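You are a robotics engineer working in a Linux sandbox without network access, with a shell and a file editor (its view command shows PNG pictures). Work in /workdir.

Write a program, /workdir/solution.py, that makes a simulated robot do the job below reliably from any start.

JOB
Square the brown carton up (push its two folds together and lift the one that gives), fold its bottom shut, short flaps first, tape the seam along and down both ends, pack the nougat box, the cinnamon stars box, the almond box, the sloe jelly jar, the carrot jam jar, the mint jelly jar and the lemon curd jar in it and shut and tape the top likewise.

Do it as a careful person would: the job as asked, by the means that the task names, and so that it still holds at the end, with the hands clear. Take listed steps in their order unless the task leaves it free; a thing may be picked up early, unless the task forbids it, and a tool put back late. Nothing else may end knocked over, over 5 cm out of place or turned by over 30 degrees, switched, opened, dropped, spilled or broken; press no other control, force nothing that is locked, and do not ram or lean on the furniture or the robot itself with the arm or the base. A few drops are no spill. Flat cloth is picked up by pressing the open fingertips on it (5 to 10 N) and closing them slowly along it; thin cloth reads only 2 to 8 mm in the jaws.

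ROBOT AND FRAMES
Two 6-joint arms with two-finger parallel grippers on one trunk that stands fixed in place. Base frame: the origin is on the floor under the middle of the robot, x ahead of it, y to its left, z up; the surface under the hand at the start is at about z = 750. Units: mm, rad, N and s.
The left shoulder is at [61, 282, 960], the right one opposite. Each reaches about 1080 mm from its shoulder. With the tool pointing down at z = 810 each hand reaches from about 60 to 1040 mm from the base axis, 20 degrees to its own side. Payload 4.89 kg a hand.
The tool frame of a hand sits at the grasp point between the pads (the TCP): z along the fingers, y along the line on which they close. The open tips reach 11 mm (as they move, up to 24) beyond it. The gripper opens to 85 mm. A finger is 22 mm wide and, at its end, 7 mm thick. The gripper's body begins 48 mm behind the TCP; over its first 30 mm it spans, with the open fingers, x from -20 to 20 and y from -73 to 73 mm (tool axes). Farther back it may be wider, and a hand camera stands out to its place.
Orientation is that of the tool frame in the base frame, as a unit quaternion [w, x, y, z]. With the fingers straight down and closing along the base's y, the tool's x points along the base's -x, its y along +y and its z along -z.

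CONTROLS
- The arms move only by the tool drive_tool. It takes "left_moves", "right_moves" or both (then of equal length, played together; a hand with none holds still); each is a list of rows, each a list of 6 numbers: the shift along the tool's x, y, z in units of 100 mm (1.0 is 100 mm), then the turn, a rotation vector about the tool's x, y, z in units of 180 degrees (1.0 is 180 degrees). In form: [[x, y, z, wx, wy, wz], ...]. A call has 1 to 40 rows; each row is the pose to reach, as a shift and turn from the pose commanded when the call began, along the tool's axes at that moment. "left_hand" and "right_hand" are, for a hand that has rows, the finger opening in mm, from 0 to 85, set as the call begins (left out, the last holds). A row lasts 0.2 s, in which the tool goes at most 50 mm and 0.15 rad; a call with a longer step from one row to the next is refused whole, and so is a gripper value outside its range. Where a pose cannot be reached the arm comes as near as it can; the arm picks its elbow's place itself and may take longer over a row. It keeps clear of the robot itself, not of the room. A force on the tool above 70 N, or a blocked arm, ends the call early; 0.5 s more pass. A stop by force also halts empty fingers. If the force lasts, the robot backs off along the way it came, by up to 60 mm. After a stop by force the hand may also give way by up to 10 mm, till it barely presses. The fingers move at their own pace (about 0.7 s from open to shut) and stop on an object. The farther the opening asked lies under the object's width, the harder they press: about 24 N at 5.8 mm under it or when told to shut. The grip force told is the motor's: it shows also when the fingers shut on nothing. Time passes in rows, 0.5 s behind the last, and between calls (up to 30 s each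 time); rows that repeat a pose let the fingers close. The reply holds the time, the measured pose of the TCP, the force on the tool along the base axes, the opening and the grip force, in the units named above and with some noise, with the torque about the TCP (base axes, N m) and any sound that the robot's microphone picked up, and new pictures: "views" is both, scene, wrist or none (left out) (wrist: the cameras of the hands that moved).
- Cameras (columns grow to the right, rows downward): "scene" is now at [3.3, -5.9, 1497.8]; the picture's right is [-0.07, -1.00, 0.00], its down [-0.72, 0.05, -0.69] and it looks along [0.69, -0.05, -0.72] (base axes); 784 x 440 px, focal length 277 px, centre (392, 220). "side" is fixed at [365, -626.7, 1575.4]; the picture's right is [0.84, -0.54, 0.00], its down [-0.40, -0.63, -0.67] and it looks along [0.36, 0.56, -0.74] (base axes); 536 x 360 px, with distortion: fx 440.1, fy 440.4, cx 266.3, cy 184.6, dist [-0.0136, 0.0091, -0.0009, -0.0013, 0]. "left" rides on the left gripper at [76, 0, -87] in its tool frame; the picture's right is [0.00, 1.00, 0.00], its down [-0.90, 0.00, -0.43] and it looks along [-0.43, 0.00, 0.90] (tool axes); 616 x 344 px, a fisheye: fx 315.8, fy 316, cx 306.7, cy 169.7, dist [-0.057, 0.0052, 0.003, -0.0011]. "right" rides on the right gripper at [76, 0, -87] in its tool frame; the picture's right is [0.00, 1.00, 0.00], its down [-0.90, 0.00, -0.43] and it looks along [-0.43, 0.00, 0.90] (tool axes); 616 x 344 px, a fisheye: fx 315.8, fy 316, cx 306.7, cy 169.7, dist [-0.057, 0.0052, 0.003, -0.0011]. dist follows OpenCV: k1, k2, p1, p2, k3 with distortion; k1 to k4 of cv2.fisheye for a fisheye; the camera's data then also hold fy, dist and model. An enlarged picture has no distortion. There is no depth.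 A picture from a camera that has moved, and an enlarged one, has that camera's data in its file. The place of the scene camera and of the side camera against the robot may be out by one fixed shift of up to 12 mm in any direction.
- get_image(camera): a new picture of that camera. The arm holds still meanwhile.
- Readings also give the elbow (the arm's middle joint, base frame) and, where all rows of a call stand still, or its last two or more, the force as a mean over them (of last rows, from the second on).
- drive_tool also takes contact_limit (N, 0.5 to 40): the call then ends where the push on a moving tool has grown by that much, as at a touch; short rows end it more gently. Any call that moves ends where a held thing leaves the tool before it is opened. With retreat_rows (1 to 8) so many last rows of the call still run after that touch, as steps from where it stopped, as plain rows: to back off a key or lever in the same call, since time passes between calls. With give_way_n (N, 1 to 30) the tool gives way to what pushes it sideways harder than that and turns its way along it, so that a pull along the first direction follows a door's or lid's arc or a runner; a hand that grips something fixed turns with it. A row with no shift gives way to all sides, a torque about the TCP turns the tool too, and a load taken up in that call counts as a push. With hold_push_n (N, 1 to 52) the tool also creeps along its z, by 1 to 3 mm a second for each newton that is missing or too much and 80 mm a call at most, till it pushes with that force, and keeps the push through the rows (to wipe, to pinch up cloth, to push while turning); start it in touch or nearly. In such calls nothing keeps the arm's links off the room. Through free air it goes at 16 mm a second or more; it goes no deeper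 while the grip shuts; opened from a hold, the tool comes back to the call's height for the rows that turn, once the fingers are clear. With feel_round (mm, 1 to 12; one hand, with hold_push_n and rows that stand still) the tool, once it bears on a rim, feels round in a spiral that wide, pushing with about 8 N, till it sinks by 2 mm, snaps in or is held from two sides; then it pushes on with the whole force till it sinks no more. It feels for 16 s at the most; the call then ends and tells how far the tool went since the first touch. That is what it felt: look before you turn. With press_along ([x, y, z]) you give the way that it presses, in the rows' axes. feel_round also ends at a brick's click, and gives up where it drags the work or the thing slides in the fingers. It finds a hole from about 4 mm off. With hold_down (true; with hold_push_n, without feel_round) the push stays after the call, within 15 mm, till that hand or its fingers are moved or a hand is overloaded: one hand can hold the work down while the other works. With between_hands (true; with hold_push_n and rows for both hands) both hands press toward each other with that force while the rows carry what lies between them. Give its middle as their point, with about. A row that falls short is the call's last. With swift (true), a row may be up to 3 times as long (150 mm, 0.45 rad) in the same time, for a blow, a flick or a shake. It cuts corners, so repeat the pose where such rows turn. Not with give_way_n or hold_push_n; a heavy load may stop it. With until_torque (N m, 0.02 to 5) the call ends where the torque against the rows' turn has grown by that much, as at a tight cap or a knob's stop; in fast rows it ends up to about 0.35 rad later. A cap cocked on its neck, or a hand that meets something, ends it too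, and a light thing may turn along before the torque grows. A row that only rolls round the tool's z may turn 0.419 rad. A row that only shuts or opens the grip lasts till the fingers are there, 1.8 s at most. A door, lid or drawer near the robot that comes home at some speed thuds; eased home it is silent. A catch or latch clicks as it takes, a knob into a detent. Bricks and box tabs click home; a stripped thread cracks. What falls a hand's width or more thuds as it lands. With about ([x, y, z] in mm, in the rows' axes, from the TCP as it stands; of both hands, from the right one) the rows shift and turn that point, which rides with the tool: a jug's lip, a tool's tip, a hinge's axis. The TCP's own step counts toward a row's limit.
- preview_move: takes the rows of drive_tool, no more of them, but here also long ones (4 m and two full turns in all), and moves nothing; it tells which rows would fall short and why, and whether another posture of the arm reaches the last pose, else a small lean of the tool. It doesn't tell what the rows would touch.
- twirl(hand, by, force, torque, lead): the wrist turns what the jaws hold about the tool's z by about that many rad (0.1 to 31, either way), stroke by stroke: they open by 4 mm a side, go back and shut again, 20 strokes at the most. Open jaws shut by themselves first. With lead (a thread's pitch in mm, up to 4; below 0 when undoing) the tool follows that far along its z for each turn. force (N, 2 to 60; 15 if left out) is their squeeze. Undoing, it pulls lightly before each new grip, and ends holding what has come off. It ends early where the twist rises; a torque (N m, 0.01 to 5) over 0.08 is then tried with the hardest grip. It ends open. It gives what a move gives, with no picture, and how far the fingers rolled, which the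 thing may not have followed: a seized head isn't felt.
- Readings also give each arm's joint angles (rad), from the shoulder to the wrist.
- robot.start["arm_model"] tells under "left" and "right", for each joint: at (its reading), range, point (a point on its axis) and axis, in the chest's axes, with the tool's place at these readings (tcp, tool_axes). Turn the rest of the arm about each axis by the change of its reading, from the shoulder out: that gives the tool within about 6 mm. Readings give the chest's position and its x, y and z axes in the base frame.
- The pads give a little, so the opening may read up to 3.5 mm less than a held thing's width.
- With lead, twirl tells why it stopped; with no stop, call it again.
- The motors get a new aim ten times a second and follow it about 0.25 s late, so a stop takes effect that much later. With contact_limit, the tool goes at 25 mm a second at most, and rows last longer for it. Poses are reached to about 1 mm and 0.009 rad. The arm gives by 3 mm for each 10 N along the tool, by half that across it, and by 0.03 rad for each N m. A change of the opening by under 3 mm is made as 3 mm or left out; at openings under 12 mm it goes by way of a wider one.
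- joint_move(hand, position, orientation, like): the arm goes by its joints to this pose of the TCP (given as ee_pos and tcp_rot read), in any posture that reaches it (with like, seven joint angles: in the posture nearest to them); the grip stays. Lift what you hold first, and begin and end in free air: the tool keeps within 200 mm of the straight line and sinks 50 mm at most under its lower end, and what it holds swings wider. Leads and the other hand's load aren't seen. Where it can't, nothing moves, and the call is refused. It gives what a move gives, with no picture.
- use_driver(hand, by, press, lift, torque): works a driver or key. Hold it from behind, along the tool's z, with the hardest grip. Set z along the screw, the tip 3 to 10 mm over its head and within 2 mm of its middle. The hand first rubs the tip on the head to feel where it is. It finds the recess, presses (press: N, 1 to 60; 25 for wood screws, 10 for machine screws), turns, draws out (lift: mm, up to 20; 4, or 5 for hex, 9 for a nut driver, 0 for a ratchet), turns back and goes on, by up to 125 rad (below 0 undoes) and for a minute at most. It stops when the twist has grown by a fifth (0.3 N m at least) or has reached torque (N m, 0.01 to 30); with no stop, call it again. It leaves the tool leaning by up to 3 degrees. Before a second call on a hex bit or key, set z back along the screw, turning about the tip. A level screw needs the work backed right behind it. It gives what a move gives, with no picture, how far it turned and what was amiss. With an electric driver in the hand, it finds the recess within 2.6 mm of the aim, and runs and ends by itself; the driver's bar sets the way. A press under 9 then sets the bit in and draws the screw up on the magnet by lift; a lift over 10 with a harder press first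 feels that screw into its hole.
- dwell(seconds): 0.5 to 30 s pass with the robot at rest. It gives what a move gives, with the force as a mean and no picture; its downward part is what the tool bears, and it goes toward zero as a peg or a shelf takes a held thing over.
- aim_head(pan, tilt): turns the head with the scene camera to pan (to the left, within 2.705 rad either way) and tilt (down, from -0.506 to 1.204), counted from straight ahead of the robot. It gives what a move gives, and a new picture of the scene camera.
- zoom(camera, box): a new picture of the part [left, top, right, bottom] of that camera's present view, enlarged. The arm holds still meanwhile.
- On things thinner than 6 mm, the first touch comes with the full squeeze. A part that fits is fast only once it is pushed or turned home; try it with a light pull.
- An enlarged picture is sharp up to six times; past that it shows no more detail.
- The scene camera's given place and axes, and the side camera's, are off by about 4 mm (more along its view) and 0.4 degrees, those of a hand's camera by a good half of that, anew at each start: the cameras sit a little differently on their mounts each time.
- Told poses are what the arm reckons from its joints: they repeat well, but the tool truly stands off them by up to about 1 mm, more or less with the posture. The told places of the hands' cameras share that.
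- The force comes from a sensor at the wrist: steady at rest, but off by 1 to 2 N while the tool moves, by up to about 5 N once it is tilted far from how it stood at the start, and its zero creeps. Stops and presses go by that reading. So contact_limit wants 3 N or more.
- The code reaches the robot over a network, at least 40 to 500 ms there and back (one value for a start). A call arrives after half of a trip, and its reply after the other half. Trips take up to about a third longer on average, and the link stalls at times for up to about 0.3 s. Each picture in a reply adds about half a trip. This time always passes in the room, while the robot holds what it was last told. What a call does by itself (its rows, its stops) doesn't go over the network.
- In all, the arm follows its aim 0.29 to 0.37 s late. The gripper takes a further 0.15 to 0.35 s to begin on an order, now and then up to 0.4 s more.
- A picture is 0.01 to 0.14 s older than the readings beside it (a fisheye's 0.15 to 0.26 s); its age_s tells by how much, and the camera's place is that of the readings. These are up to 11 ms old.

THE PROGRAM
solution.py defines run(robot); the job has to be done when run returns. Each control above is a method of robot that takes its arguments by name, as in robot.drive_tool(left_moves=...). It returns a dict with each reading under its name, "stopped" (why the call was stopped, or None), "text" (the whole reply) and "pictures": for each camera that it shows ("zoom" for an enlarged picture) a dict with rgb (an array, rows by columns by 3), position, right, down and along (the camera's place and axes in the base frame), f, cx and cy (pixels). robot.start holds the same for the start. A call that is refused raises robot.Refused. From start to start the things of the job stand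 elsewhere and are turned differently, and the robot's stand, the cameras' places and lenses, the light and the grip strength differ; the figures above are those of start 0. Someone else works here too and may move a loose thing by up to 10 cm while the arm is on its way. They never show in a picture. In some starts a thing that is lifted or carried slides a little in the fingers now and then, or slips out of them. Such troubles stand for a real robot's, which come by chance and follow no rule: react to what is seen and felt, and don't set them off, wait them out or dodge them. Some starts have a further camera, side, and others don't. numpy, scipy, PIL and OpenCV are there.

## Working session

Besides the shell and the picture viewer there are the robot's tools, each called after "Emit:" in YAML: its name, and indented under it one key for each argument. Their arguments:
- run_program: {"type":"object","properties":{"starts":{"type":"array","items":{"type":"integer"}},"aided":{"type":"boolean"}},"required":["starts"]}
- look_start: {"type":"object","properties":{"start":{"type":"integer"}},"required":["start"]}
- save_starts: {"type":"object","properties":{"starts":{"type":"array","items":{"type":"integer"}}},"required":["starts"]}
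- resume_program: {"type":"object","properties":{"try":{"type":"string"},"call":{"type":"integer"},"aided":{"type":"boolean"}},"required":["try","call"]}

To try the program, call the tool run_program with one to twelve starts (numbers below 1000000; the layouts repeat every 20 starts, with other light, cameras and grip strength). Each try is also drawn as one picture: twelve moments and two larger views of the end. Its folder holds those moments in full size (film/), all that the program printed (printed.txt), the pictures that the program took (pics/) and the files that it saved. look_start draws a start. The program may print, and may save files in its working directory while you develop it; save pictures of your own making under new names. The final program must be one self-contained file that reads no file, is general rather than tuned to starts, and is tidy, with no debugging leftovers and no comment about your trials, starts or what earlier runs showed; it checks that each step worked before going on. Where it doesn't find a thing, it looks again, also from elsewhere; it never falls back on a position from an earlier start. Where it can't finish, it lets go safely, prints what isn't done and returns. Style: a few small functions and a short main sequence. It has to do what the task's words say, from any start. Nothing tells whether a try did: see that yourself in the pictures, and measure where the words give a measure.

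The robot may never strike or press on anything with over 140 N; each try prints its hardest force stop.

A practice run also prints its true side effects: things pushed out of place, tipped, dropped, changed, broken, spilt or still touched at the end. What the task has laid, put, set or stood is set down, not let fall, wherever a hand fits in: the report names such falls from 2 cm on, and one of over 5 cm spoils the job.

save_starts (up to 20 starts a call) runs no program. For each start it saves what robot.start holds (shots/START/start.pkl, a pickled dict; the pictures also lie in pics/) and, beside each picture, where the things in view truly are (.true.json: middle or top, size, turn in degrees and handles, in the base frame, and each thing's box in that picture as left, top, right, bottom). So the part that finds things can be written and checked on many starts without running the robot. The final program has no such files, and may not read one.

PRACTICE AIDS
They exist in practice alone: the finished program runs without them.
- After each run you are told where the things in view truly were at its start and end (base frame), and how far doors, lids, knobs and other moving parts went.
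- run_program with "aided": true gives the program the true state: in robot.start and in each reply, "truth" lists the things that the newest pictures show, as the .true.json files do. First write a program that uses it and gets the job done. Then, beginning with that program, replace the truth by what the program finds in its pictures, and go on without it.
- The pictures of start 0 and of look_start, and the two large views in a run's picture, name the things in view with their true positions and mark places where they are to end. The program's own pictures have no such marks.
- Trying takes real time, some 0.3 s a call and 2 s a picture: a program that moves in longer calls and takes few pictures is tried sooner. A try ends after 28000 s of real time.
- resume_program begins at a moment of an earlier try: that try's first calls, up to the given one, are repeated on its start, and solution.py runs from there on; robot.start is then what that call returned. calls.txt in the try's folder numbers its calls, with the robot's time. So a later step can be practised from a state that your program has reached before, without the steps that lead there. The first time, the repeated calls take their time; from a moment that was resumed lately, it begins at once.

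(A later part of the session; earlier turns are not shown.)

Emit:
run_program:
  starts: [56,76,81]
  aided: true

```text
start 56: the program ran to its end; ended at 139 s after 117 calls; force stops 0; side effects: none; picture: runs/042_start56/film.png
truly, at the start (base frame, mm): brown carton middle [555.0, 237.0, 764.0], turned -90.0 degrees; nougat box middle [493.0, -231.0, 792.0], turned -68.0 degrees; brown carton inside top [513.0, 237.0, 838.0], turned -90.0 degrees; cinnamon stars box middle [607.0, -253.0, 792.0], turned -159.0 degrees; almond box middle [719.0, -230.0, 792.0], turned -90.0 degrees; sloe jelly jar middle [704.0, 394.0, 794.0], turned 90.0 degrees; carrot jam jar middle [560.0, 486.0, 794.0], turned 89.0 degrees; mint jelly jar middle [446.0, 437.0, 794.0], turned -151.0 degrees; lemon curd jar middle [728.0, 495.0, 794.0], turned 41.0 degrees; red tape gun middle [559.0, -104.0, 791.0], turned 3.0 degrees; brown carton back wall middle [555.0, 93.0, 773.0], turned to 178.0 degrees (shut 90.0, open 0.0); brown carton back top flap middle [640.0, 93.0, 773.0], turned to 0.0 degrees (shut 90.0, open 0.0); brown carton back bottom flap middle [470.0, 93.0, 773.0], turned to 0.0 degrees (shut 90.0, open 0.0); parcel work board middle [565.0, 120.0, 756.0], turned -90.0 degrees; carton leaflet middle [855.0, 120.0, 883.0], turned -90.0 degrees; brown carton front top flap middle [640.0, 237.0, 764.0], turned to -0.0 degrees (shut 90.0, open 0.0)
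truly, at the end (base frame, mm): brown carton middle [555.0, 237.0, 764.0], turned -90.0 degrees; nougat box middle [493.0, -231.0, 792.0], turned -68.0 degrees; brown carton inside top [513.0, 237.0, 838.0], turned -90.0 degrees; cinnamon stars box middle [607.0, -253.0, 792.0], turned -159.0 degrees; almond box middle [719.0, -230.0, 792.0], turned -90.0 degrees; sloe jelly jar middle [704.0, 394.0, 794.0], turned 90.0 degrees; carrot jam jar middle [560.0, 486.0, 794.0], turned 89.0 degrees; mint jelly jar middle [446.0, 437.0, 794.0], turned -151.0 degrees; lemon curd jar middle [728.0, 495.0, 794.0], turned 41.0 degrees; red tape gun middle [559.0, -104.0, 791.0], turned 3.0 degrees; brown carton right wall middle [554.0, 59.0, 766.0], turned to 2.0 degrees (shut 90.0, open 0.0); brown carton left wall middle [556.0, 269.0, 770.0], turned to 2.0 degrees (shut 90.0, open 0.0); brown carton left bottom flap middle [474.0, 270.0, 770.0], turned to 0.0 degrees (shut 90.0, open 0.0); brown carton right bottom flap middle [473.0, 60.0, 766.0], turned to -0.0 degrees (shut 90.0, open 0.0); brown carton back wall middle [554.0, 92.0, 773.0], turned to 178.0 degrees (shut 90.0, open 0.0); brown carton back bottom flap middle [469.0, 92.0, 773.0], turned to 0.0 degrees (shut 90.0, open 0.0)
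truly, parts that move: brown carton back wall turns from 90 (shut) to 0 (open) degrees: 178 at the start, 172.7 to 178 on the way, 178 at the end; brown carton back top flap turns from 90 (shut) to 0 (open) degrees: 0 at the start, 0 to 0 on the way, 0 at the end; brown carton back bottom flap turns from 90 (shut) to 0 (open) degrees: 0 at the start, 0 to 0 on the way, 0 at the end; brown carton front top flap turns from 90 (shut) to 0 (open) degrees: -0 at the start, -0 to -0 on the way, 0 at the end; brown carton left wall turns from 90 (shut) to 0 (open) degrees: 2 at the start, 2 to 7.3 on the way, 2 at the end; brown carton left bottom flap turns from 90 (shut) to 0 (open) degrees: 0 at the start, 0 to 0 on the way, 0 at the end; brown carton left top flap turns from 90 (shut) to 0 (open) degrees: 0 at the start, 0 to 0 on the way, 0 at the end; brown carton front bottom flap turns from 90 (shut) to 0 (open) degrees: -0 at the start, -0 to -0 on the way, 0 at the end
A tip1.8 3:6N>2.0 5:14N>2.0 8:22N>7.0
B tip2.5 3:8N>2.0 5:13N>2.0 8:23N>7.2
C tip2.0 3:8N>2.0 5:14N>2.0 8:22N>7.3
D tip4.4 3:8N>2.0 5:14N>2.0 8:22N>2.0 12:34N>7.2
E tip4.4 3:6N>2.0 5:13N>2.0 8:21N>2.0 12:34N>2.0
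F tip3.3 3:6N>2.0 5:11N>2.0 8:20N>7.3
G tip2.4 3:9N>2.0 5:15N>2.0 8:23N>2.0 12:36N>7.2
H tip5.3 3:8N>2.0 5:14N>2.0 8:22N>2.0 12:34N>2.0

start 76: the program ran to its end; ended at 156 s after 126 calls; force stops 0; side effects: none; picture: runs/042_start76/film.png
truly, at the start (base frame, mm): brown carton middle [555.0, 237.0, 764.0], turned -90.0 degrees; nougat box middle [493.0, -231.0, 792.0], turned -68.0 degrees; brown carton inside top [513.0, 237.0, 838.0], turned -90.0 degrees; cinnamon stars box middle [607.0, -253.0, 792.0], turned -159.0 degrees; almond box middle [719.0, -230.0, 792.0], turned -90.0 degrees; sloe jelly jar middle [704.0, 394.0, 794.0], turned 90.0 degrees; carrot jam jar middle [560.0, 486.0, 794.0], turned 89.0 degrees; mint jelly jar middle [446.0, 437.0, 794.0], turned -151.0 degrees; lemon curd jar middle [728.0, 495.0, 794.0], turned 41.0 degrees; red tape gun middle [559.0, -104.0, 791.0], turned 3.0 degrees; brown carton right bottom flap middle [474.0, 60.0, 766.0], turned to -0.0 degrees (shut 90.0, open 0.0); brown carton back wall middle [555.0, 92.0, 773.0], turned to 178.0 degrees (shut 90.0, open 0.0); brown carton back bottom flap middle [470.0, 93.0, 773.0], turned to 0.0 degrees (shut 90.0, open 0.0); brown carton back top flap middle [640.0, 92.0, 773.0], turned to 0.0 degrees (shut 90.0, open 0.0); brown carton left bottom flap middle [474.0, 270.0, 770.0], turned to 0.0 degrees (shut 90.0, open 0.0); brown carton left wall middle [555.0, 270.0, 770.0], turned to 2.0 degrees (shut 90.0, open 0.0)
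truly, at the end (base frame, mm): brown carton middle [556.0, 236.0, 764.0], turned -91.0 degrees; nougat box middle [493.0, -231.0, 792.0], turned -68.0 degrees; brown carton inside top [514.0, 237.0, 838.0], turned -91.0 degrees; cinnamon stars box middle [607.0, -253.0, 792.0], turned -159.0 degrees; almond box middle [719.0, -230.0, 792.0], turned -90.0 degrees; sloe jelly jar middle [704.0, 394.0, 794.0], turned 90.0 degrees; carrot jam jar middle [560.0, 486.0, 794.0], turned 89.0 degrees; mint jelly jar middle [446.0, 437.0, 794.0], turned -151.0 degrees; lemon curd jar middle [728.0, 495.0, 794.0], turned 41.0 degrees; red tape gun middle [559.0, -104.0, 791.0], turned 3.0 degrees; brown carton left wall middle [556.0, 269.0, 770.0], turned to 2.0 degrees (shut 90.0, open 0.0); brown carton right wall middle [553.0, 59.0, 766.0], turned to 2.0 degrees (shut 90.0, open 0.0); brown carton left bottom flap middle [475.0, 271.0, 770.0], turned to 0.0 degrees (shut 90.0, open 0.0); brown carton right bottom flap middle [471.0, 60.0, 766.0], turned to -0.0 degrees (shut 90.0, open 0.0); brown carton back wall middle [553.0, 92.0, 773.0], turned to 178.0 degrees (shut 90.0, open 0.0); brown carton back bottom flap middle [468.0, 93.0, 773.0], turned to 0.0 degrees (shut 90.0, open 0.0)
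truly, parts that move: brown carton right bottom flap turns from 90 (shut) to 0 (open) degrees: -0 at the start, -0 to -0 on the way, -0 at the end; brown carton back wall turns from 90 (shut) to 0 (open) degrees: 178 at the start, 172.7 to 178 on the way, 178 at the end; brown carton back bottom flap turns from 90 (shut) to 0 (open) degrees: 0 at the start, 0 to 0 on the way, 0 at the end; brown carton back top flap turns from 90 (shut) to 0 (open) degrees: 0 at the start, 0 to 0 on the way, 0 at the end; brown carton left bottom flap turns from 90 (shut) to 0 (open) degrees: 0 at the start, 0 to 0 on the way, 0 at the end; brown carton left wall turns from 90 (shut) to 0 (open) degrees: 2 at the start, 2 to 7.3 on the way, 2 at the end; brown carton left top flap turns from 90 (shut) to 0 (open) degrees: 0 at the start, 0 to 0 on the way, 0 at the end; brown carton front bottom flap turns from 90 (shut) to 0 (open) degrees: -0 at the start, -0 to -0 on the way, -0 at the end
A tip1.8 3:8N>2.0 5:13N>2.0 8:24N>2.0 12:35N>7.1
B tip2.2 3:8N>2.0 5:12N>2.0 8:21N>2.0 12:36N>7.3
C tip2.0 3:7N>2.0 5:14N>2.0 8:22N>7.3
D tip4.2 3:8N>2.0 5:12N>2.0 8:21N>2.0 12:34N>2.0
E tip4.5 3:6N>2.0 5:12N>2.0 8:19N>2.0 12:33N>2.0
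F tip3.3 3:8N>2.0 5:13N>2.0 8:20N>2.0 12:34N>7.0
G tip2.1 3:8N>2.0 5:13N>2.0 8:22N>2.0 12:36N>7.1
H tip5.8 3:6N>2.0 5:12N>2.0 8:20N>2.0 12:34N>2.0

start 81: the program crashed; ended at 3 s after 2 calls; force stops 0; side effects: none; picture: runs/042_start81/film.png
truly, at the start (base frame, mm): nougat box middle [713.0, -376.0, 792.0], turned 77.0 degrees; brown carton inside top [663.0, 87.0, 838.0], turned -90.0 degrees; cinnamon stars box middle [647.0, -380.0, 792.0], turned 107.0 degrees; almond box middle [869.0, -380.0, 792.0], turned -90.0 degrees; sloe jelly jar middle [879.0, 241.0, 794.0], turned -22.0 degrees; carrot jam jar middle [881.0, 356.0, 794.0], turned 144.0 degrees; mint jelly jar middle [604.0, 316.0, 794.0], turned 100.0 degrees; lemon curd jar middle [760.0, 267.0, 794.0], turned -14.0 degrees; brown carton left bottom flap middle [624.0, 120.0, 770.0], turned to 0.0 degrees (shut 90.0, open 0.0); brown carton front bottom flap middle [620.0, 87.0, 764.0], turned to -0.0 degrees (shut 90.0, open 0.0); brown carton left wall middle [705.0, 120.0, 770.0], turned to 2.0 degrees (shut 90.0, open 0.0); brown carton back bottom flap middle [620.0, -57.0, 773.0], turned to 0.0 degrees (shut 90.0, open 0.0); brown carton left top flap middle [786.0, 120.0, 770.0], turned to 0.0 degrees (shut 90.0, open 0.0); red tape gun middle [709.0, -254.0, 791.0], turned 3.0 degrees; brown carton front top flap middle [790.0, 87.0, 764.0], turned to -0.0 degrees (shut 90.0, open 0.0); brown carton back wall middle [705.0, -57.0, 773.0], turned to 178.0 degrees (shut 90.0, open 0.0)
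truly, at the end (base frame, mm): brown carton middle [705.0, 87.0, 764.0], turned -90.0 degrees; nougat box middle [713.0, -376.0, 792.0], turned 77.0 degrees; brown carton inside top [663.0, 87.0, 838.0], turned -90.0 degrees; cinnamon stars box middle [647.0, -380.0, 792.0], turned 107.0 degrees; almond box middle [869.0, -380.0, 792.0], turned -90.0 degrees; sloe jelly jar middle [879.0, 241.0, 794.0], turned -22.0 degrees; carrot jam jar middle [881.0, 356.0, 794.0], turned 144.0 degrees; mint jelly jar middle [604.0, 316.0, 794.0], turned 100.0 degrees; lemon curd jar middle [760.0, 267.0, 794.0], turned -14.0 degrees; red tape gun middle [709.0, -254.0, 791.0], turned 3.0 degrees; brown carton right bottom flap middle [624.0, -90.0, 766.0], turned to -0.0 degrees (shut 90.0, open 0.0); brown carton left bottom flap middle [624.0, 120.0, 770.0], turned to 0.0 degrees (shut 90.0, open 0.0)
truly, parts that move: brown carton left bottom flap turns from 90 (shut) to 0 (open) degrees: 0 at the start, 0 to 0 on the way, 0 at the end; brown carton front bottom flap turns from 90 (shut) to 0 (open) degrees: -0 at the start, -0 to -0 on the way, -0 at the end; brown carton left wall turns from 90 (shut) to 0 (open) degrees: 2 at the start, 2 to 2 on the way, 2 at the end; brown carton back bottom flap turns from 90 (shut) to 0 (open) degrees: 0 at the start, 0 to 0 on the way, 0 at the end; brown carton left top flap turns from 90 (shut) to 0 (open) degrees: 0 at the start, 0 to 0 on the way, 0 at the end; brown carton front top flap turns from 90 (shut) to 0 (open) degrees: -0 at the start, -0 to -0 on the way, -0 at the end; brown carton back wall turns from 90 (shut) to 0 (open) degrees: 178 at the start, 178 to 178 on the way, 178 at the end; brown carton right bottom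 flap turns from 90 (shut) to 0 (open) degrees: -0 at the start, -0 to -0 on the way, -0 at the end
Traceback (most recent call last):
  File "solution.py", line 189, in run
    a = truth(); t = K['brown carton inside']; c = shift(*t['top'][:2], BOARD) @ turn('z', t['yaw'] + 90) @ shift(42, -72.5 * cos(a))
  File "solution.py", line 185, in truth
    return now['brown carton left wall']['now'] if 'brown carton left wall' in now else 180 - K['brown carton back wall']['now']
                                                                                              ~^^^^^^^^^^^^^^^^^^^^^^^^^^
KeyError: 'brown carton back wall'
```

```bash
cd /workdir; ls; ls n; wc -l n/*; cat mk.sh
```

```text
__pycache__
clr.py
data.py
depth.py
depth2.py
dev
fake.py
fake2.py
gaps.py
geo.py
mk.sh
mont.py
n
off.py
old
old2
old3
packopt.py
pics
pr.py
runs
shots
solution.py
start0
t1.py
t10.py
t11.py
t2.py
t3.py
t4.py
t5.py
t6.py
t7.py
t8.py
t9.py
t_far.py
t_gun.py
t_sq.py
tf.py
tf2.py
tv.py
v
dbg.py
eyes.py
lib.py
main.py
open.py
pack.py
pv.py
pv2.py
pv3.py
pv4.py
see.py
shut.py
spy.py
x1.py
x2.py
x3.py
x4.py
x5.py
x6.py
x7.py
x9.py
xf.py
   61 n/dbg.py
  117 n/eyes.py
  177 n/lib.py
   50 n/main.py
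  111 n/open.py
  139 n/pack.py
   37 n/pv.py
   13 n/pv2.py
   17 n/pv3.py
   24 n/pv4.py
  199 n/see.py
  184 n/shut.py
   78 n/spy.py
   59 n/x1.py
   42 n/x2.py
   29 n/x3.py
   35 n/x4.py
   41 n/x5.py
   20 n/x6.py
   26 n/x7.py
   26 n/x9.py
    9 n/xf.py
 1494 total
#!/bin/bash
cd /workdir; cat "${@/#/n/}" > solution.py; python3 -m py_compile solution.py
```

```bash
cd /workdir; cat n/lib.py; cat n/main.py
```

```text
"""Two arms set a flat carton up, tape its bottom, pack it, and shut and tape its top."""
import re
from contextlib import suppress
from functools import partial
from itertools import chain

import cv2
import numpy as np
from scipy.optimize import linear_sum_assignment
from scipy.spatial.transform import Rotation

HANDS = ('left', 'right')
SIDE = {'left': 1, 'right': -1}
BOARD = 762
BOXES = ('nougat box', 'cinnamon stars box', 'almond box')
JARS = ('sloe jelly jar', 'carrot jam jar', 'mint jelly jar', 'lemon curd jar')
GUN = 'tape gun'


class Failed(Exception):
    """A step did not work."""


def require(condition, trouble):
    if not condition:
        raise Failed(trouble)


# ---------------------------------------------------------------- poses (4 x 4, mm and degrees)

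inv, norm = np.linalg.inv, np.linalg.norm


def shift(x=0.0, y=0.0, z=0.0):
    pose = np.eye(4)
    pose[:3, 3] = x, y, z
    return pose


def turn(axis, degrees):
    pose = np.eye(4)
    pose[:3, :3] = Rotation.from_euler(axis, degrees, degrees=True).as_matrix()
    return pose


def sin(degrees):
    return np.sin(np.radians(degrees))


def cos(degrees):
    return np.cos(np.radians(degrees))


def yaw_of(pose):
    return np.degrees(np.arctan2(pose[1, 0], pose[0, 0]))


def apart(a, b):
    return norm((a - b)[:3, 3])


def rotvec(a, b):
    return Rotation.from_matrix(a[:3, :3].T @ b[:3, :3]).as_rotvec()


def blend(a, b, part):
    pose = a.copy()
    pose[:3, 3] += part * (b - a)[:3, 3]
    pose[:3, :3] = a[:3, :3] @ Rotation.from_rotvec(part * rotvec(a, b)).as_matrix()
    return pose


def tip(opening=0):
    """From the fingertips back to the TCP."""
    return shift(z=13 * (opening / 85) ** 2 - 24)


DOWN = turn('y', 180)
PARKED = {hand: shift(540, 20 + 340 * side, 1130) @ turn('z', -60 * side) @ DOWN for hand, side in SIDE.items()}


def unwound(start, end):
    """The way from one downward pose to another on which the wrist does not wind up."""
    a, b = (yaw_of(pose @ DOWN) for pose in (start, end))
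    return [shift(*(start + end)[:3, 3] / 2) @ turn('z', (a + b) / 2) @ DOWN] * int(abs(a - b) > 150) + [end]


# ---------------------------------------------------------------- the two arms

class Arms:
    def __init__(self, robot):
        self.robot, self.reply = robot, robot.start
        self.aim = {hand: self.pose(hand) for hand in HANDS}
        self.carrying = set()
        self.heard = ''

    def pose(self, hand):
        pose = shift(*self.reply[hand + '_ee_pos'])
        pose[:3, :3] = Rotation.from_quat(np.roll(self.reply[hand + '_tcp_rot'], -1)).as_matrix()
        return pose

    def force(self, hand):
        return np.array(self.reply[hand + '_ft_force'])

    def width(self, hand):
        return self.reply[hand + '_gripper_width']

    def moved(self, hand, x=0.0, y=0.0, z=0.0):
        return shift(x, y, z) @ self.aim[hand]

    def move(self, left=None, right=None, grip=None, step=48, **options):
        """Take the hands through their poses side by side; true if a touch ended the move."""
        goals = {hand: np.reshape(poses, (-1, 4, 4)) for hand, poses in zip(HANDS, (left, right)) if poses is not None}
        rows = {hand: [self.aim[hand]] for hand in goals}
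        for k in range(max(map(len, goals.values()))):
            legs = {hand: (rows[hand][-1], poses[min(k, len(poses) - 1)]) for hand, poses in goals.items()}
            count = int(max(max(apart(a, b) / step, norm(rotvec(a, b)) / 0.145) for a, b in legs.values())) + 1
            for hand, (a, b) in legs.items():
                rows[hand] += [blend(a, b, (i + 1) / count) for i in range(count)]
        options.update({hand + '_hand': float(opening) for hand, opening in (grip or {}).items()})
        return any(self.drive({hand: poses[first:first + 40] for hand, poses in rows.items()}, options)
                   for first in range(1, len(rows[hand]), 40))

    def drive(self, rows, options):
        moves = {hand + '_moves': [[*map(float, (inv(self.aim[hand]) @ pose)[:3, 3] / 100),
                                    *map(float, rotvec(self.aim[hand], pose) / np.pi)] for pose in poses]
                 for hand, poses in rows.items()}
        self.reply = self.robot.drive_tool(**moves, **options)
        text, stopped = self.reply['text'], self.reply['stopped'] or ''
        self.heard += ' '.join(re.findall('heard: .*', text))
        touched = 'as much as was asked' in stopped
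        short = 'out of reach' in text and max(apart(self.pose(hand), poses[-1]) for hand, poses in rows.items())
        for hand, poses in rows.items():
            self.aim[hand] = poses[-1].copy()
            if touched:
                self.aim[hand][:3, 3] = self.pose(hand)[:3, 3]
        if short > 3 or stopped and not touched:
            self.aim = {hand: self.pose(hand) for hand in HANDS}
        parted = re.search(r'row (\d+) \((\w+) hand\): the held thing left', stopped)
        if parted and parted[2] not in self.carrying:      # fingertips that only pressed on something came off it
            return self.move(**{hand: poses[int(parted[1]) - 1:] for hand, poses in rows.items()}, **options)
        if parted:
            self.carrying.remove(parted[2])
        require(touched or not stopped, stopped)
        require(touched or short < 15, 'a pose was out of reach')
        return touched

    def grip(self, **openings):
        self.move(**{hand: [self.aim[hand]] * 3 for hand in openings}, grip=openings)

    def settle(self, *hands):
        """Let hands that are in free air come to rest, and go on from where they truly are."""
        self.reply = self.robot.dwell(seconds=0.5)
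        for hand in hands:
            self.aim[hand] = shift(*(self.pose(hand) - self.aim[hand])[:3, 3]) @ self.aim[hand]

    def park(self, *hands):
        """Go straight up clear of the work, then aside, out of the scene camera's view."""
        ways = {hand: [self.moved(hand, z=max(0, 1020 - self.aim[hand][2, 3])), *unwound(self.aim[hand], PARKED[hand])]
                for hand in hands if apart(self.aim[hand], PARKED[hand]) > 5}
        if ways:
            self.move(**ways)

    def close_in(self, hand, grasp, back):
        """Go the last mm to a grasp by feel, in case something is in the way."""
        self.move(**{hand: [grasp @ shift(z=-back), grasp]}, contact_limit=6)
        require(apart(self.pose(hand), grasp) < 4, 'the fingers met something on their way')

    def press_down(self, hand, newtons):
        """Go down till the hand bears on the work with about that force."""
        for _ in range(4):
            missing = newtons - self.force(hand)[2]
            if abs(missing) < 0.2 * newtons:
                return
            self.move(**{hand: [self.moved(hand, z=-np.clip(0.35 * missing, -5, 5))] * 2})
        require(self.force(hand)[2] > newtons / 2, 'the hand found nothing to press on')


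# ---------------------------------------------------------------- the job

def let_go(arms):
    """Set down what the hands carry, open them and take them out of the way."""
    carrying, arms.carrying = arms.carrying, set()
    if carrying:
        arms.move(**{hand: arms.moved(hand, z=BOARD + 30 - arms.aim[hand][2, 3]) for hand in carrying}, contact_limit=5)
    arms.grip(**{hand: min(85, arms.width(hand) + 10) for hand in HANDS})
    for hand in HANDS:
        try:
            arms.move(**{hand: arms.aim[hand] @ shift(z=-30)})
        except Failed:
            arms.move(**{hand: arms.moved(hand, 20, 0, 30)})
    arms.park(*HANDS)


def park(arms, eyes):
    arms.park(*HANDS)


STEPS = (('set the cameras', calibrate), ('find the things', survey),
         ('square the carton up', square_up), ('stand it bottom up', stand_up),
         ('fold the bottom shut', fold_shut), ('tape the bottom', tape_shut),
         ('turn the carton over', turn_over), ('open the top', spread_long_flaps),
         *((f'pack the {name}', partial(pack, name=name)) for name in (*BOXES, *JARS)), ('clear the carton', park),
         ('fold the top shut', fold_shut), ('tape the top', tape_shut), ('take the hands away', park))


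def worked(step, arms, eyes):
    """Try a step up to three times, with the hands freed after each failure."""
    for _ in range(3):
        try:
            step(arms, eyes)
            return True
        except (Failed, arms.robot.Refused) as trouble:
            print('Trouble:', trouble)
            with suppress(Failed, arms.robot.Refused):
                let_go(arms)
    return False


def run(robot):
    arms = Arms(robot)
    eyes = Eyes(arms)
    for done, (_, step) in enumerate(STEPS):
        if not worked(step, arms, eyes):
            print('Not done:', '; '.join(task for task, _ in STEPS[done:]))
            return
    print('The carton is packed and taped.')
```

```bash
cd /workdir; cat n/open.py; cat n/eyes.py
```

```text
# ---------------------------------------------------------------- squaring up

def work_spot(eyes):
    """Where the carton is to stand: where it lay, and well within the reach of both hands."""
    return shift(max(eyes.home[0, 3] - 50, 530), max(eyes.home[1, 3] - 20, 0), BOARD)


def blocks(eyes, but=None):
    """What stands in the hands' way, each as its top's middle and half its sides: loose things, and the leaflet behind."""
    return [(top, (31, 17) if name in BOXES else (25, 25) if name in JARS else (52, 52))
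            for name, top in eyes.things.items() if name != but] + [(eyes.home @ shift(350, 0, 250), (100, 900))]


def room(pose, opening, others):
    """How far the hand stays from the nearest of the blocks."""
    finger = opening / 2 + 10
    corners = ((11, finger, 20), (-11, finger, 20), (14, finger + 18, -30), (-14, finger + 18, -30),
               (14, 73, -80), (-14, 73, -80), (-58, 14, -85), (-58, 14, -126), (89, 17, -81), (101, 17, -106))
    points = pose @ np.array([(x, y * side, z, 1) for x, y, z in corners for side in (1, 0, -1) if side or abs(x) > 14]).T
    return min((np.abs(p[:2].T) - half).clip(p[2:3].T).max(axis=1).min() for top, half in others for p in [inv(top) @ points])


def square_up(arms, eyes):
    """Push the two folds together and lift the right one, till the walls have been at right angles."""
    def right_fold():
        return eyes.carton @ shift(y=-105 - 72.5 * cos(eyes.angle))

    def lifter(angle, squeeze, most=0):
        lean = np.interp(angle, [8, 25, 50, 90], [0, 15, 25, 38])
        y = 145 * cos(min(max(angle, most), 55)) - 145 * cos(angle) - 2 * sin(angle) + squeeze
        z = max(12, 4 + 145 * sin(angle)) + 2 * (angle > 60)
        return right_fold() @ shift(-20, y, z) @ turn('x', -lean) @ turn('z', 90) @ DOWN @ shift(11, 0, -14)

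    def pusher(angle, squeeze, along, pitch):
        lean = np.interp(angle, [55, 90], [0, 25])
        z = 0.69 * lean + 7 * abs(sin(pitch)) - 2
        y = 145 * cos(min(angle, 55)) + 210 + (4 * sin(angle) if angle < 70 else (4 - z * cos(angle)) / sin(angle))
        return (right_fold() @ shift(along, y - squeeze, 4 + z) @ turn('x', -lean) @ turn('y', pitch)
                @ turn('z', -90) @ DOWN @ shift(11, 0, -24))

    def both(angle, squeeze, up=0):
        return shift(z=up) @ pusher(angle, squeeze, *way), shift(z=up) @ lifter(angle, squeeze)

    def ease_back(angle):
        """As the walls spring back, the tube may slide to the left, where both hands reach its flaps."""
        slide = shift(y=np.interp(angle, [50, 85], [np.clip(80 - eyes.carton[1, 3], 0, 58), 0]))
        return slide @ pusher(max(angle, 55), 0, *way), slide @ lifter(angle, (angle - 85) / 3.5, 92)

    way = max(((-20, 0), (-36, -20), (10, 0), (36, 20)), key=lambda way: min(8, room(pusher(2, -4, *way), 0, blocks(eyes))))
    for _ in range(3):
        arms.move(*both(eyes.angle, -4, 110), grip={'left': 0, 'right': 0})
        expected = eyes.carton
        eyes.find_carton(FLAT, TUBE)
        if apart(eyes.carton, expected) < 8:
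            break
    if eyes.angle > 30:
        return
    angles = np.maximum(eyes.angle, [3.7, 4.3, 5, 6, 7, 8, 10, 12, 14, 17, 21, 25, 30, *np.linspace(36, 92, 11), 92])
    squeezes = np.interp(angles, [0, 6, 14, 30], [12.5, 10, 5, 0])
    try:
        arms.move(*zip(*(both(eyes.angle, -4, up) for up in (55, 25, 8, 2, 0)),
                       *(both(eyes.angle, part * squeezes[0]) for part in (0, 0.4, 0.75, 1, 1))))
        arms.move(*zip(*map(both, angles, squeezes)))
        arms.move(*zip(*map(ease_back, range(85, 30, -7))))
    finally:
        arms.move([arms.moved('left', 0, 4), arms.moved('left', -20, 20, 90)],
                  [arms.moved('right', 0, -15), arms.moved('right', -20, -25, 80)])
    eyes.carton = eyes.carton @ shift(y=-20)
    eyes.find_carton(TUBE, FLAT)
    require(eyes.angle > 25, 'the carton did not open')


def stand_up(arms, eyes):
    """Take the lying tube by its short bottom flaps, crease it square and stand it bottom up."""
    def pinch(hand, frame, angle, back=0, rise=0):
        side, along = SIDE[hand], {'left': 2, 'right': -14}[hand] + rise
        return (frame @ shift(-103 - back, 105 * side) @ turn('x', 90 - angle) @ shift(0, 2 * side, along)
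                @ turn('y', 0.55 * back - 45) @ DOWN)

    def both(steps):
        return [[pinch(hand, *step) for step in steps] for hand in HANDS]

    if not eyes.find_carton(TUBE, STANDING):
        return
    angle, spot = eyes.angle, work_spot(eyes)
    tube = eyes.carton @ shift(z=4 + 72.5 * sin(angle))
    left, right = both([(tube, angle, *way) for way in ((42, 25), (40, 10), (40, 10), (26, 6), (12, 2), (0, 0))])
    arms.move([shift(left[-1][0, 3] - 60, left[-1][1, 3] + 70, 930) @ turn('z', -45) @ turn('y', -30) @ DOWN] + left,
              [shift(right[-1][0, 3] - 55, right[-1][1, 3] - 50, 930) @ turn('y', -25) @ turn('z', 45) @ DOWN] + right,
              grip={'left': 38, 'right': 38})
    arms.grip(left=0, right=0)
    require(all(1.5 < arms.width(hand) < 8 for hand in HANDS), 'the fingers missed a flap')
    arms.carrying = set(HANDS)
    place = shift(-30, 0, 121) @ spot
    above = shift(z=28) @ place
    steps = [(blend(tube, above, min(1, k / 8)) @ turn('y', 7.5 * max(0, k - 2)), angle + (90 - angle) * k / 14) for k in range(1, 15)]
    steps += [(above @ turn('z', (90 - a) / 2) @ turn('y', 90), a) for a in [135] * 7 + [90]]
    arms.move(*both(steps + [(shift(z=z) @ place @ turn('y', 90), 90) for z in (18, 12)]))
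    arms.move(*both([(shift(z=z) @ place @ turn('y', 90), 90) for z in (8, 4, 0, -3)]), contact_limit=4)
    arms.carrying = set()
    arms.grip(right=44)
    held = inv(place) @ arms.aim['left']
    swing = [blend(place, shift(z=121) @ spot, min(1, k / 6)) @ turn('z', 90 * k / 11) @ held for k in range(12)]
    clear, wait = arms.moved('right', -20, -40, 90), spot @ shift(60, -190, 308) @ turn('x', 20) @ turn('z', 90) @ DOWN
    arms.move(swing, [blend(clear, wait, k / 11) for k in range(12)])
    arms.grip(left=50)
    arms.move([arms.moved('left', 0, 20, 60), arms.moved('left', -20, 110, 80)])
    eyes.carton = spot
    require(eyes.find_carton(STANDING, TUBE) and abs(eyes.angle - 90) < 15, 'the carton does not stand square')



# ---------------------------------------------------------------- finding things

# How far the right, far, left and near upper flaps stand folded.
OPEN, SPREAD, CREASED, SHUT = (0, 0, 0, 0), (-35, 0, -35, 0), (45, 88, 50, 88), (90, 90, 90, 90)
# States of the carton: posture, the walls' angle, flaps.
FLAT, TUBE, STANDING = ('lying', 2, OPEN), ('lying', 35, OPEN), ('bottom up', 90, OPEN)


class Eyes:
    """The cameras, and where they last saw the carton and the loose things."""

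    def __init__(self, arms):
        self.arms, self.robot = arms, arms.robot
        self.head = View(self.robot.start['pictures']['scene'])
        self.correction, self.offset = np.eye(4), {hand: np.zeros(3) for hand in HANDS}
        self.carton, self.state, self.angle = shift(600, 0, BOARD), FLAT, 0
        self.things, self.borrowed, self.home = {}, {}, None

    def scene(self, half=190):
        """An enlarged picture round the carton, that many mm up and down from it."""
        middle, (height, width) = self.carton[:3, 3] + [0, 0, 90], self.head.edges.shape[:2]
        centre = self.head.pixels(middle)
        corner = half * self.head.camera['f'] / norm(middle - self.head.eye) * (width / height + 1j)
        box = [int(np.clip(part, 0, most)) for pixel in (centre - corner, centre + corner)
               for part, most in ((pixel.real, width), (pixel.imag, height))]
        return View(self.robot.zoom(camera='scene', box=box)['pictures']['zoom'], self.correction)

    def hand(self, hand):
        self.arms.settle(hand)
        picture = self.robot.get_image(camera=hand)['pictures'][hand]
        return View(picture, shift(*self.arms.pose(hand)[:3, :3] @ self.offset[hand]))

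    def top(self):
        """The middle of the face that is to be shut, x along its seam."""
        return self.carton @ shift(z=100 if self.state[0] == 'upright' else 171)

    def flaps(self, *folds):
        return [(self.state[0], 90, fold) for fold in folds]

    def find_carton(self, *states):
        """Find the carton; true if it is in the first of the states, and not in one of the others."""
        for half, within, turns in ((190, 60, range(-14, 15, 7)), (330, 240, range(-42, 43, 7))):
            view, place = self.scene(half), (*self.carton[:3, 3], yaw_of(self.carton))
            fits = [fit_carton(view, posture, (*place, angle, *folds), within, turns) for posture, angle, folds in states]
            best = np.argmax([score + 0.02 * (k == 0) for k, (_, score) in enumerate(fits)])
            values, score = fits[best]
            if score > 0.22:
                self.carton, self.state, self.angle = shift(*values[:3]) @ turn('z', values[3]), states[best], values[4]
                return best == 0
        raise Failed('the carton was not found')

    def seek(self, name, view):
        """Find a thing on the board in this view; failing that, in the views of a sweep."""
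        spots = grid(self.home[:3, 3], 540, 4)
        spots = spots[abs(spots[:, 0] - self.home[0, 3]) < 215]
        for other in self.things.keys() - {name}:
            spots = spots[norm(spots[:, :2] - self.things[other][:2, 3], axis=1) > 55]
        for view in chain([view], self.sweep()):
            found = find_top(view, name, spots[norm(spots - view.eye, axis=1) < 400] if view.fisheye else spots)
            if found is not None:
                self.things[name] = found
                return
        raise Failed(f'the {name} was not found')

    def sweep(self):
        self.arms.park(*HANDS)
        yield self.scene(330)
        for x, tilt in ((660, 0), (500, 0), (660, -35)):
            self.arms.move(*(shift(x, 280 * SIDE[hand], 1060) @ turn('y', tilt) @ DOWN for hand in HANDS))
            yield from map(self.hand, HANDS)

    def confirm(self, name, hand):
        """Look at a thing from close by; true if it still is where it was seen."""
        view = self.hand(hand)
        seen = refit_top(view, name, self.things[name])
        if seen is None:
            self.seek(name, view)
        else:
            self.things[name] = seen
        return seen is not None


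def survey(arms, eyes):
    """Find the flat carton and all the loose things."""
    arms.park(*HANDS)
    eyes.find_carton(FLAT)
    view, eyes.things, eyes.home = eyes.scene(330), {}, eyes.carton
    for name in (GUN, *JARS, *BOXES):
        eyes.seek(name, view)
    eyes.things.update(name_jars(view, [eyes.things[name] for name in JARS]))


def calibrate(arms, eyes):
    """Each hand looks at a round thing from opposite sides, which shows where its camera and the thing truly are.
    The scene camera is then set by those two things."""
    survey(arms, eyes)
    names = {'left': min(JARS, key=lambda name: apart(eyes.things[name], shift(450, 450, BOARD))), 'right': GUN}
    before, looks = [eyes.things[name] for name in names.values()], {hand: [] for hand in HANDS}
    for heading in (-90, 90):
        over = [shift(*top[:3, 3]) @ turn('z', heading * SIDE[hand]) @ DOWN @ shift(z=-110) for hand, top in zip(HANDS, before)]
        arms.move(*([shift(z=60) @ pose, pose] if heading < 0 else unwound(arms.aim[hand], pose) for hand, pose in zip(HANDS, over)),
                  grip={'left': 65, 'right': 65})
        for hand, top in zip(HANDS, before):
            seen = refit_top(eyes.hand(hand), names[hand], top, 27, 7)
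            require(seen is not None, f'the {names[hand]} has been moved')
            looks[hand].append((seen[:3, 3], arms.pose(hand)[:3, :3]))
    arms.park(*HANDS)
    view = eyes.scene(330)
    after = [refit_top(view, name, eyes.things[name]) for name in names.values()]
    require(all(a is not None and apart(a, b) < 3 for a, b in zip(after, before)), 'a thing has been moved')
    true = [np.r_[(looks[hand][0][0] + looks[hand][1][0])[:2] / 2, top[2, 3]] for hand, top in zip(HANDS, before)]
    for hand, place in zip(HANDS, true):
        eyes.offset[hand] = np.mean([(place - seen) @ axes for seen, axes in looks[hand]], axis=0)
    eyes.correction = camera_error(view, [top[:3, 3] for top in after], true)
```

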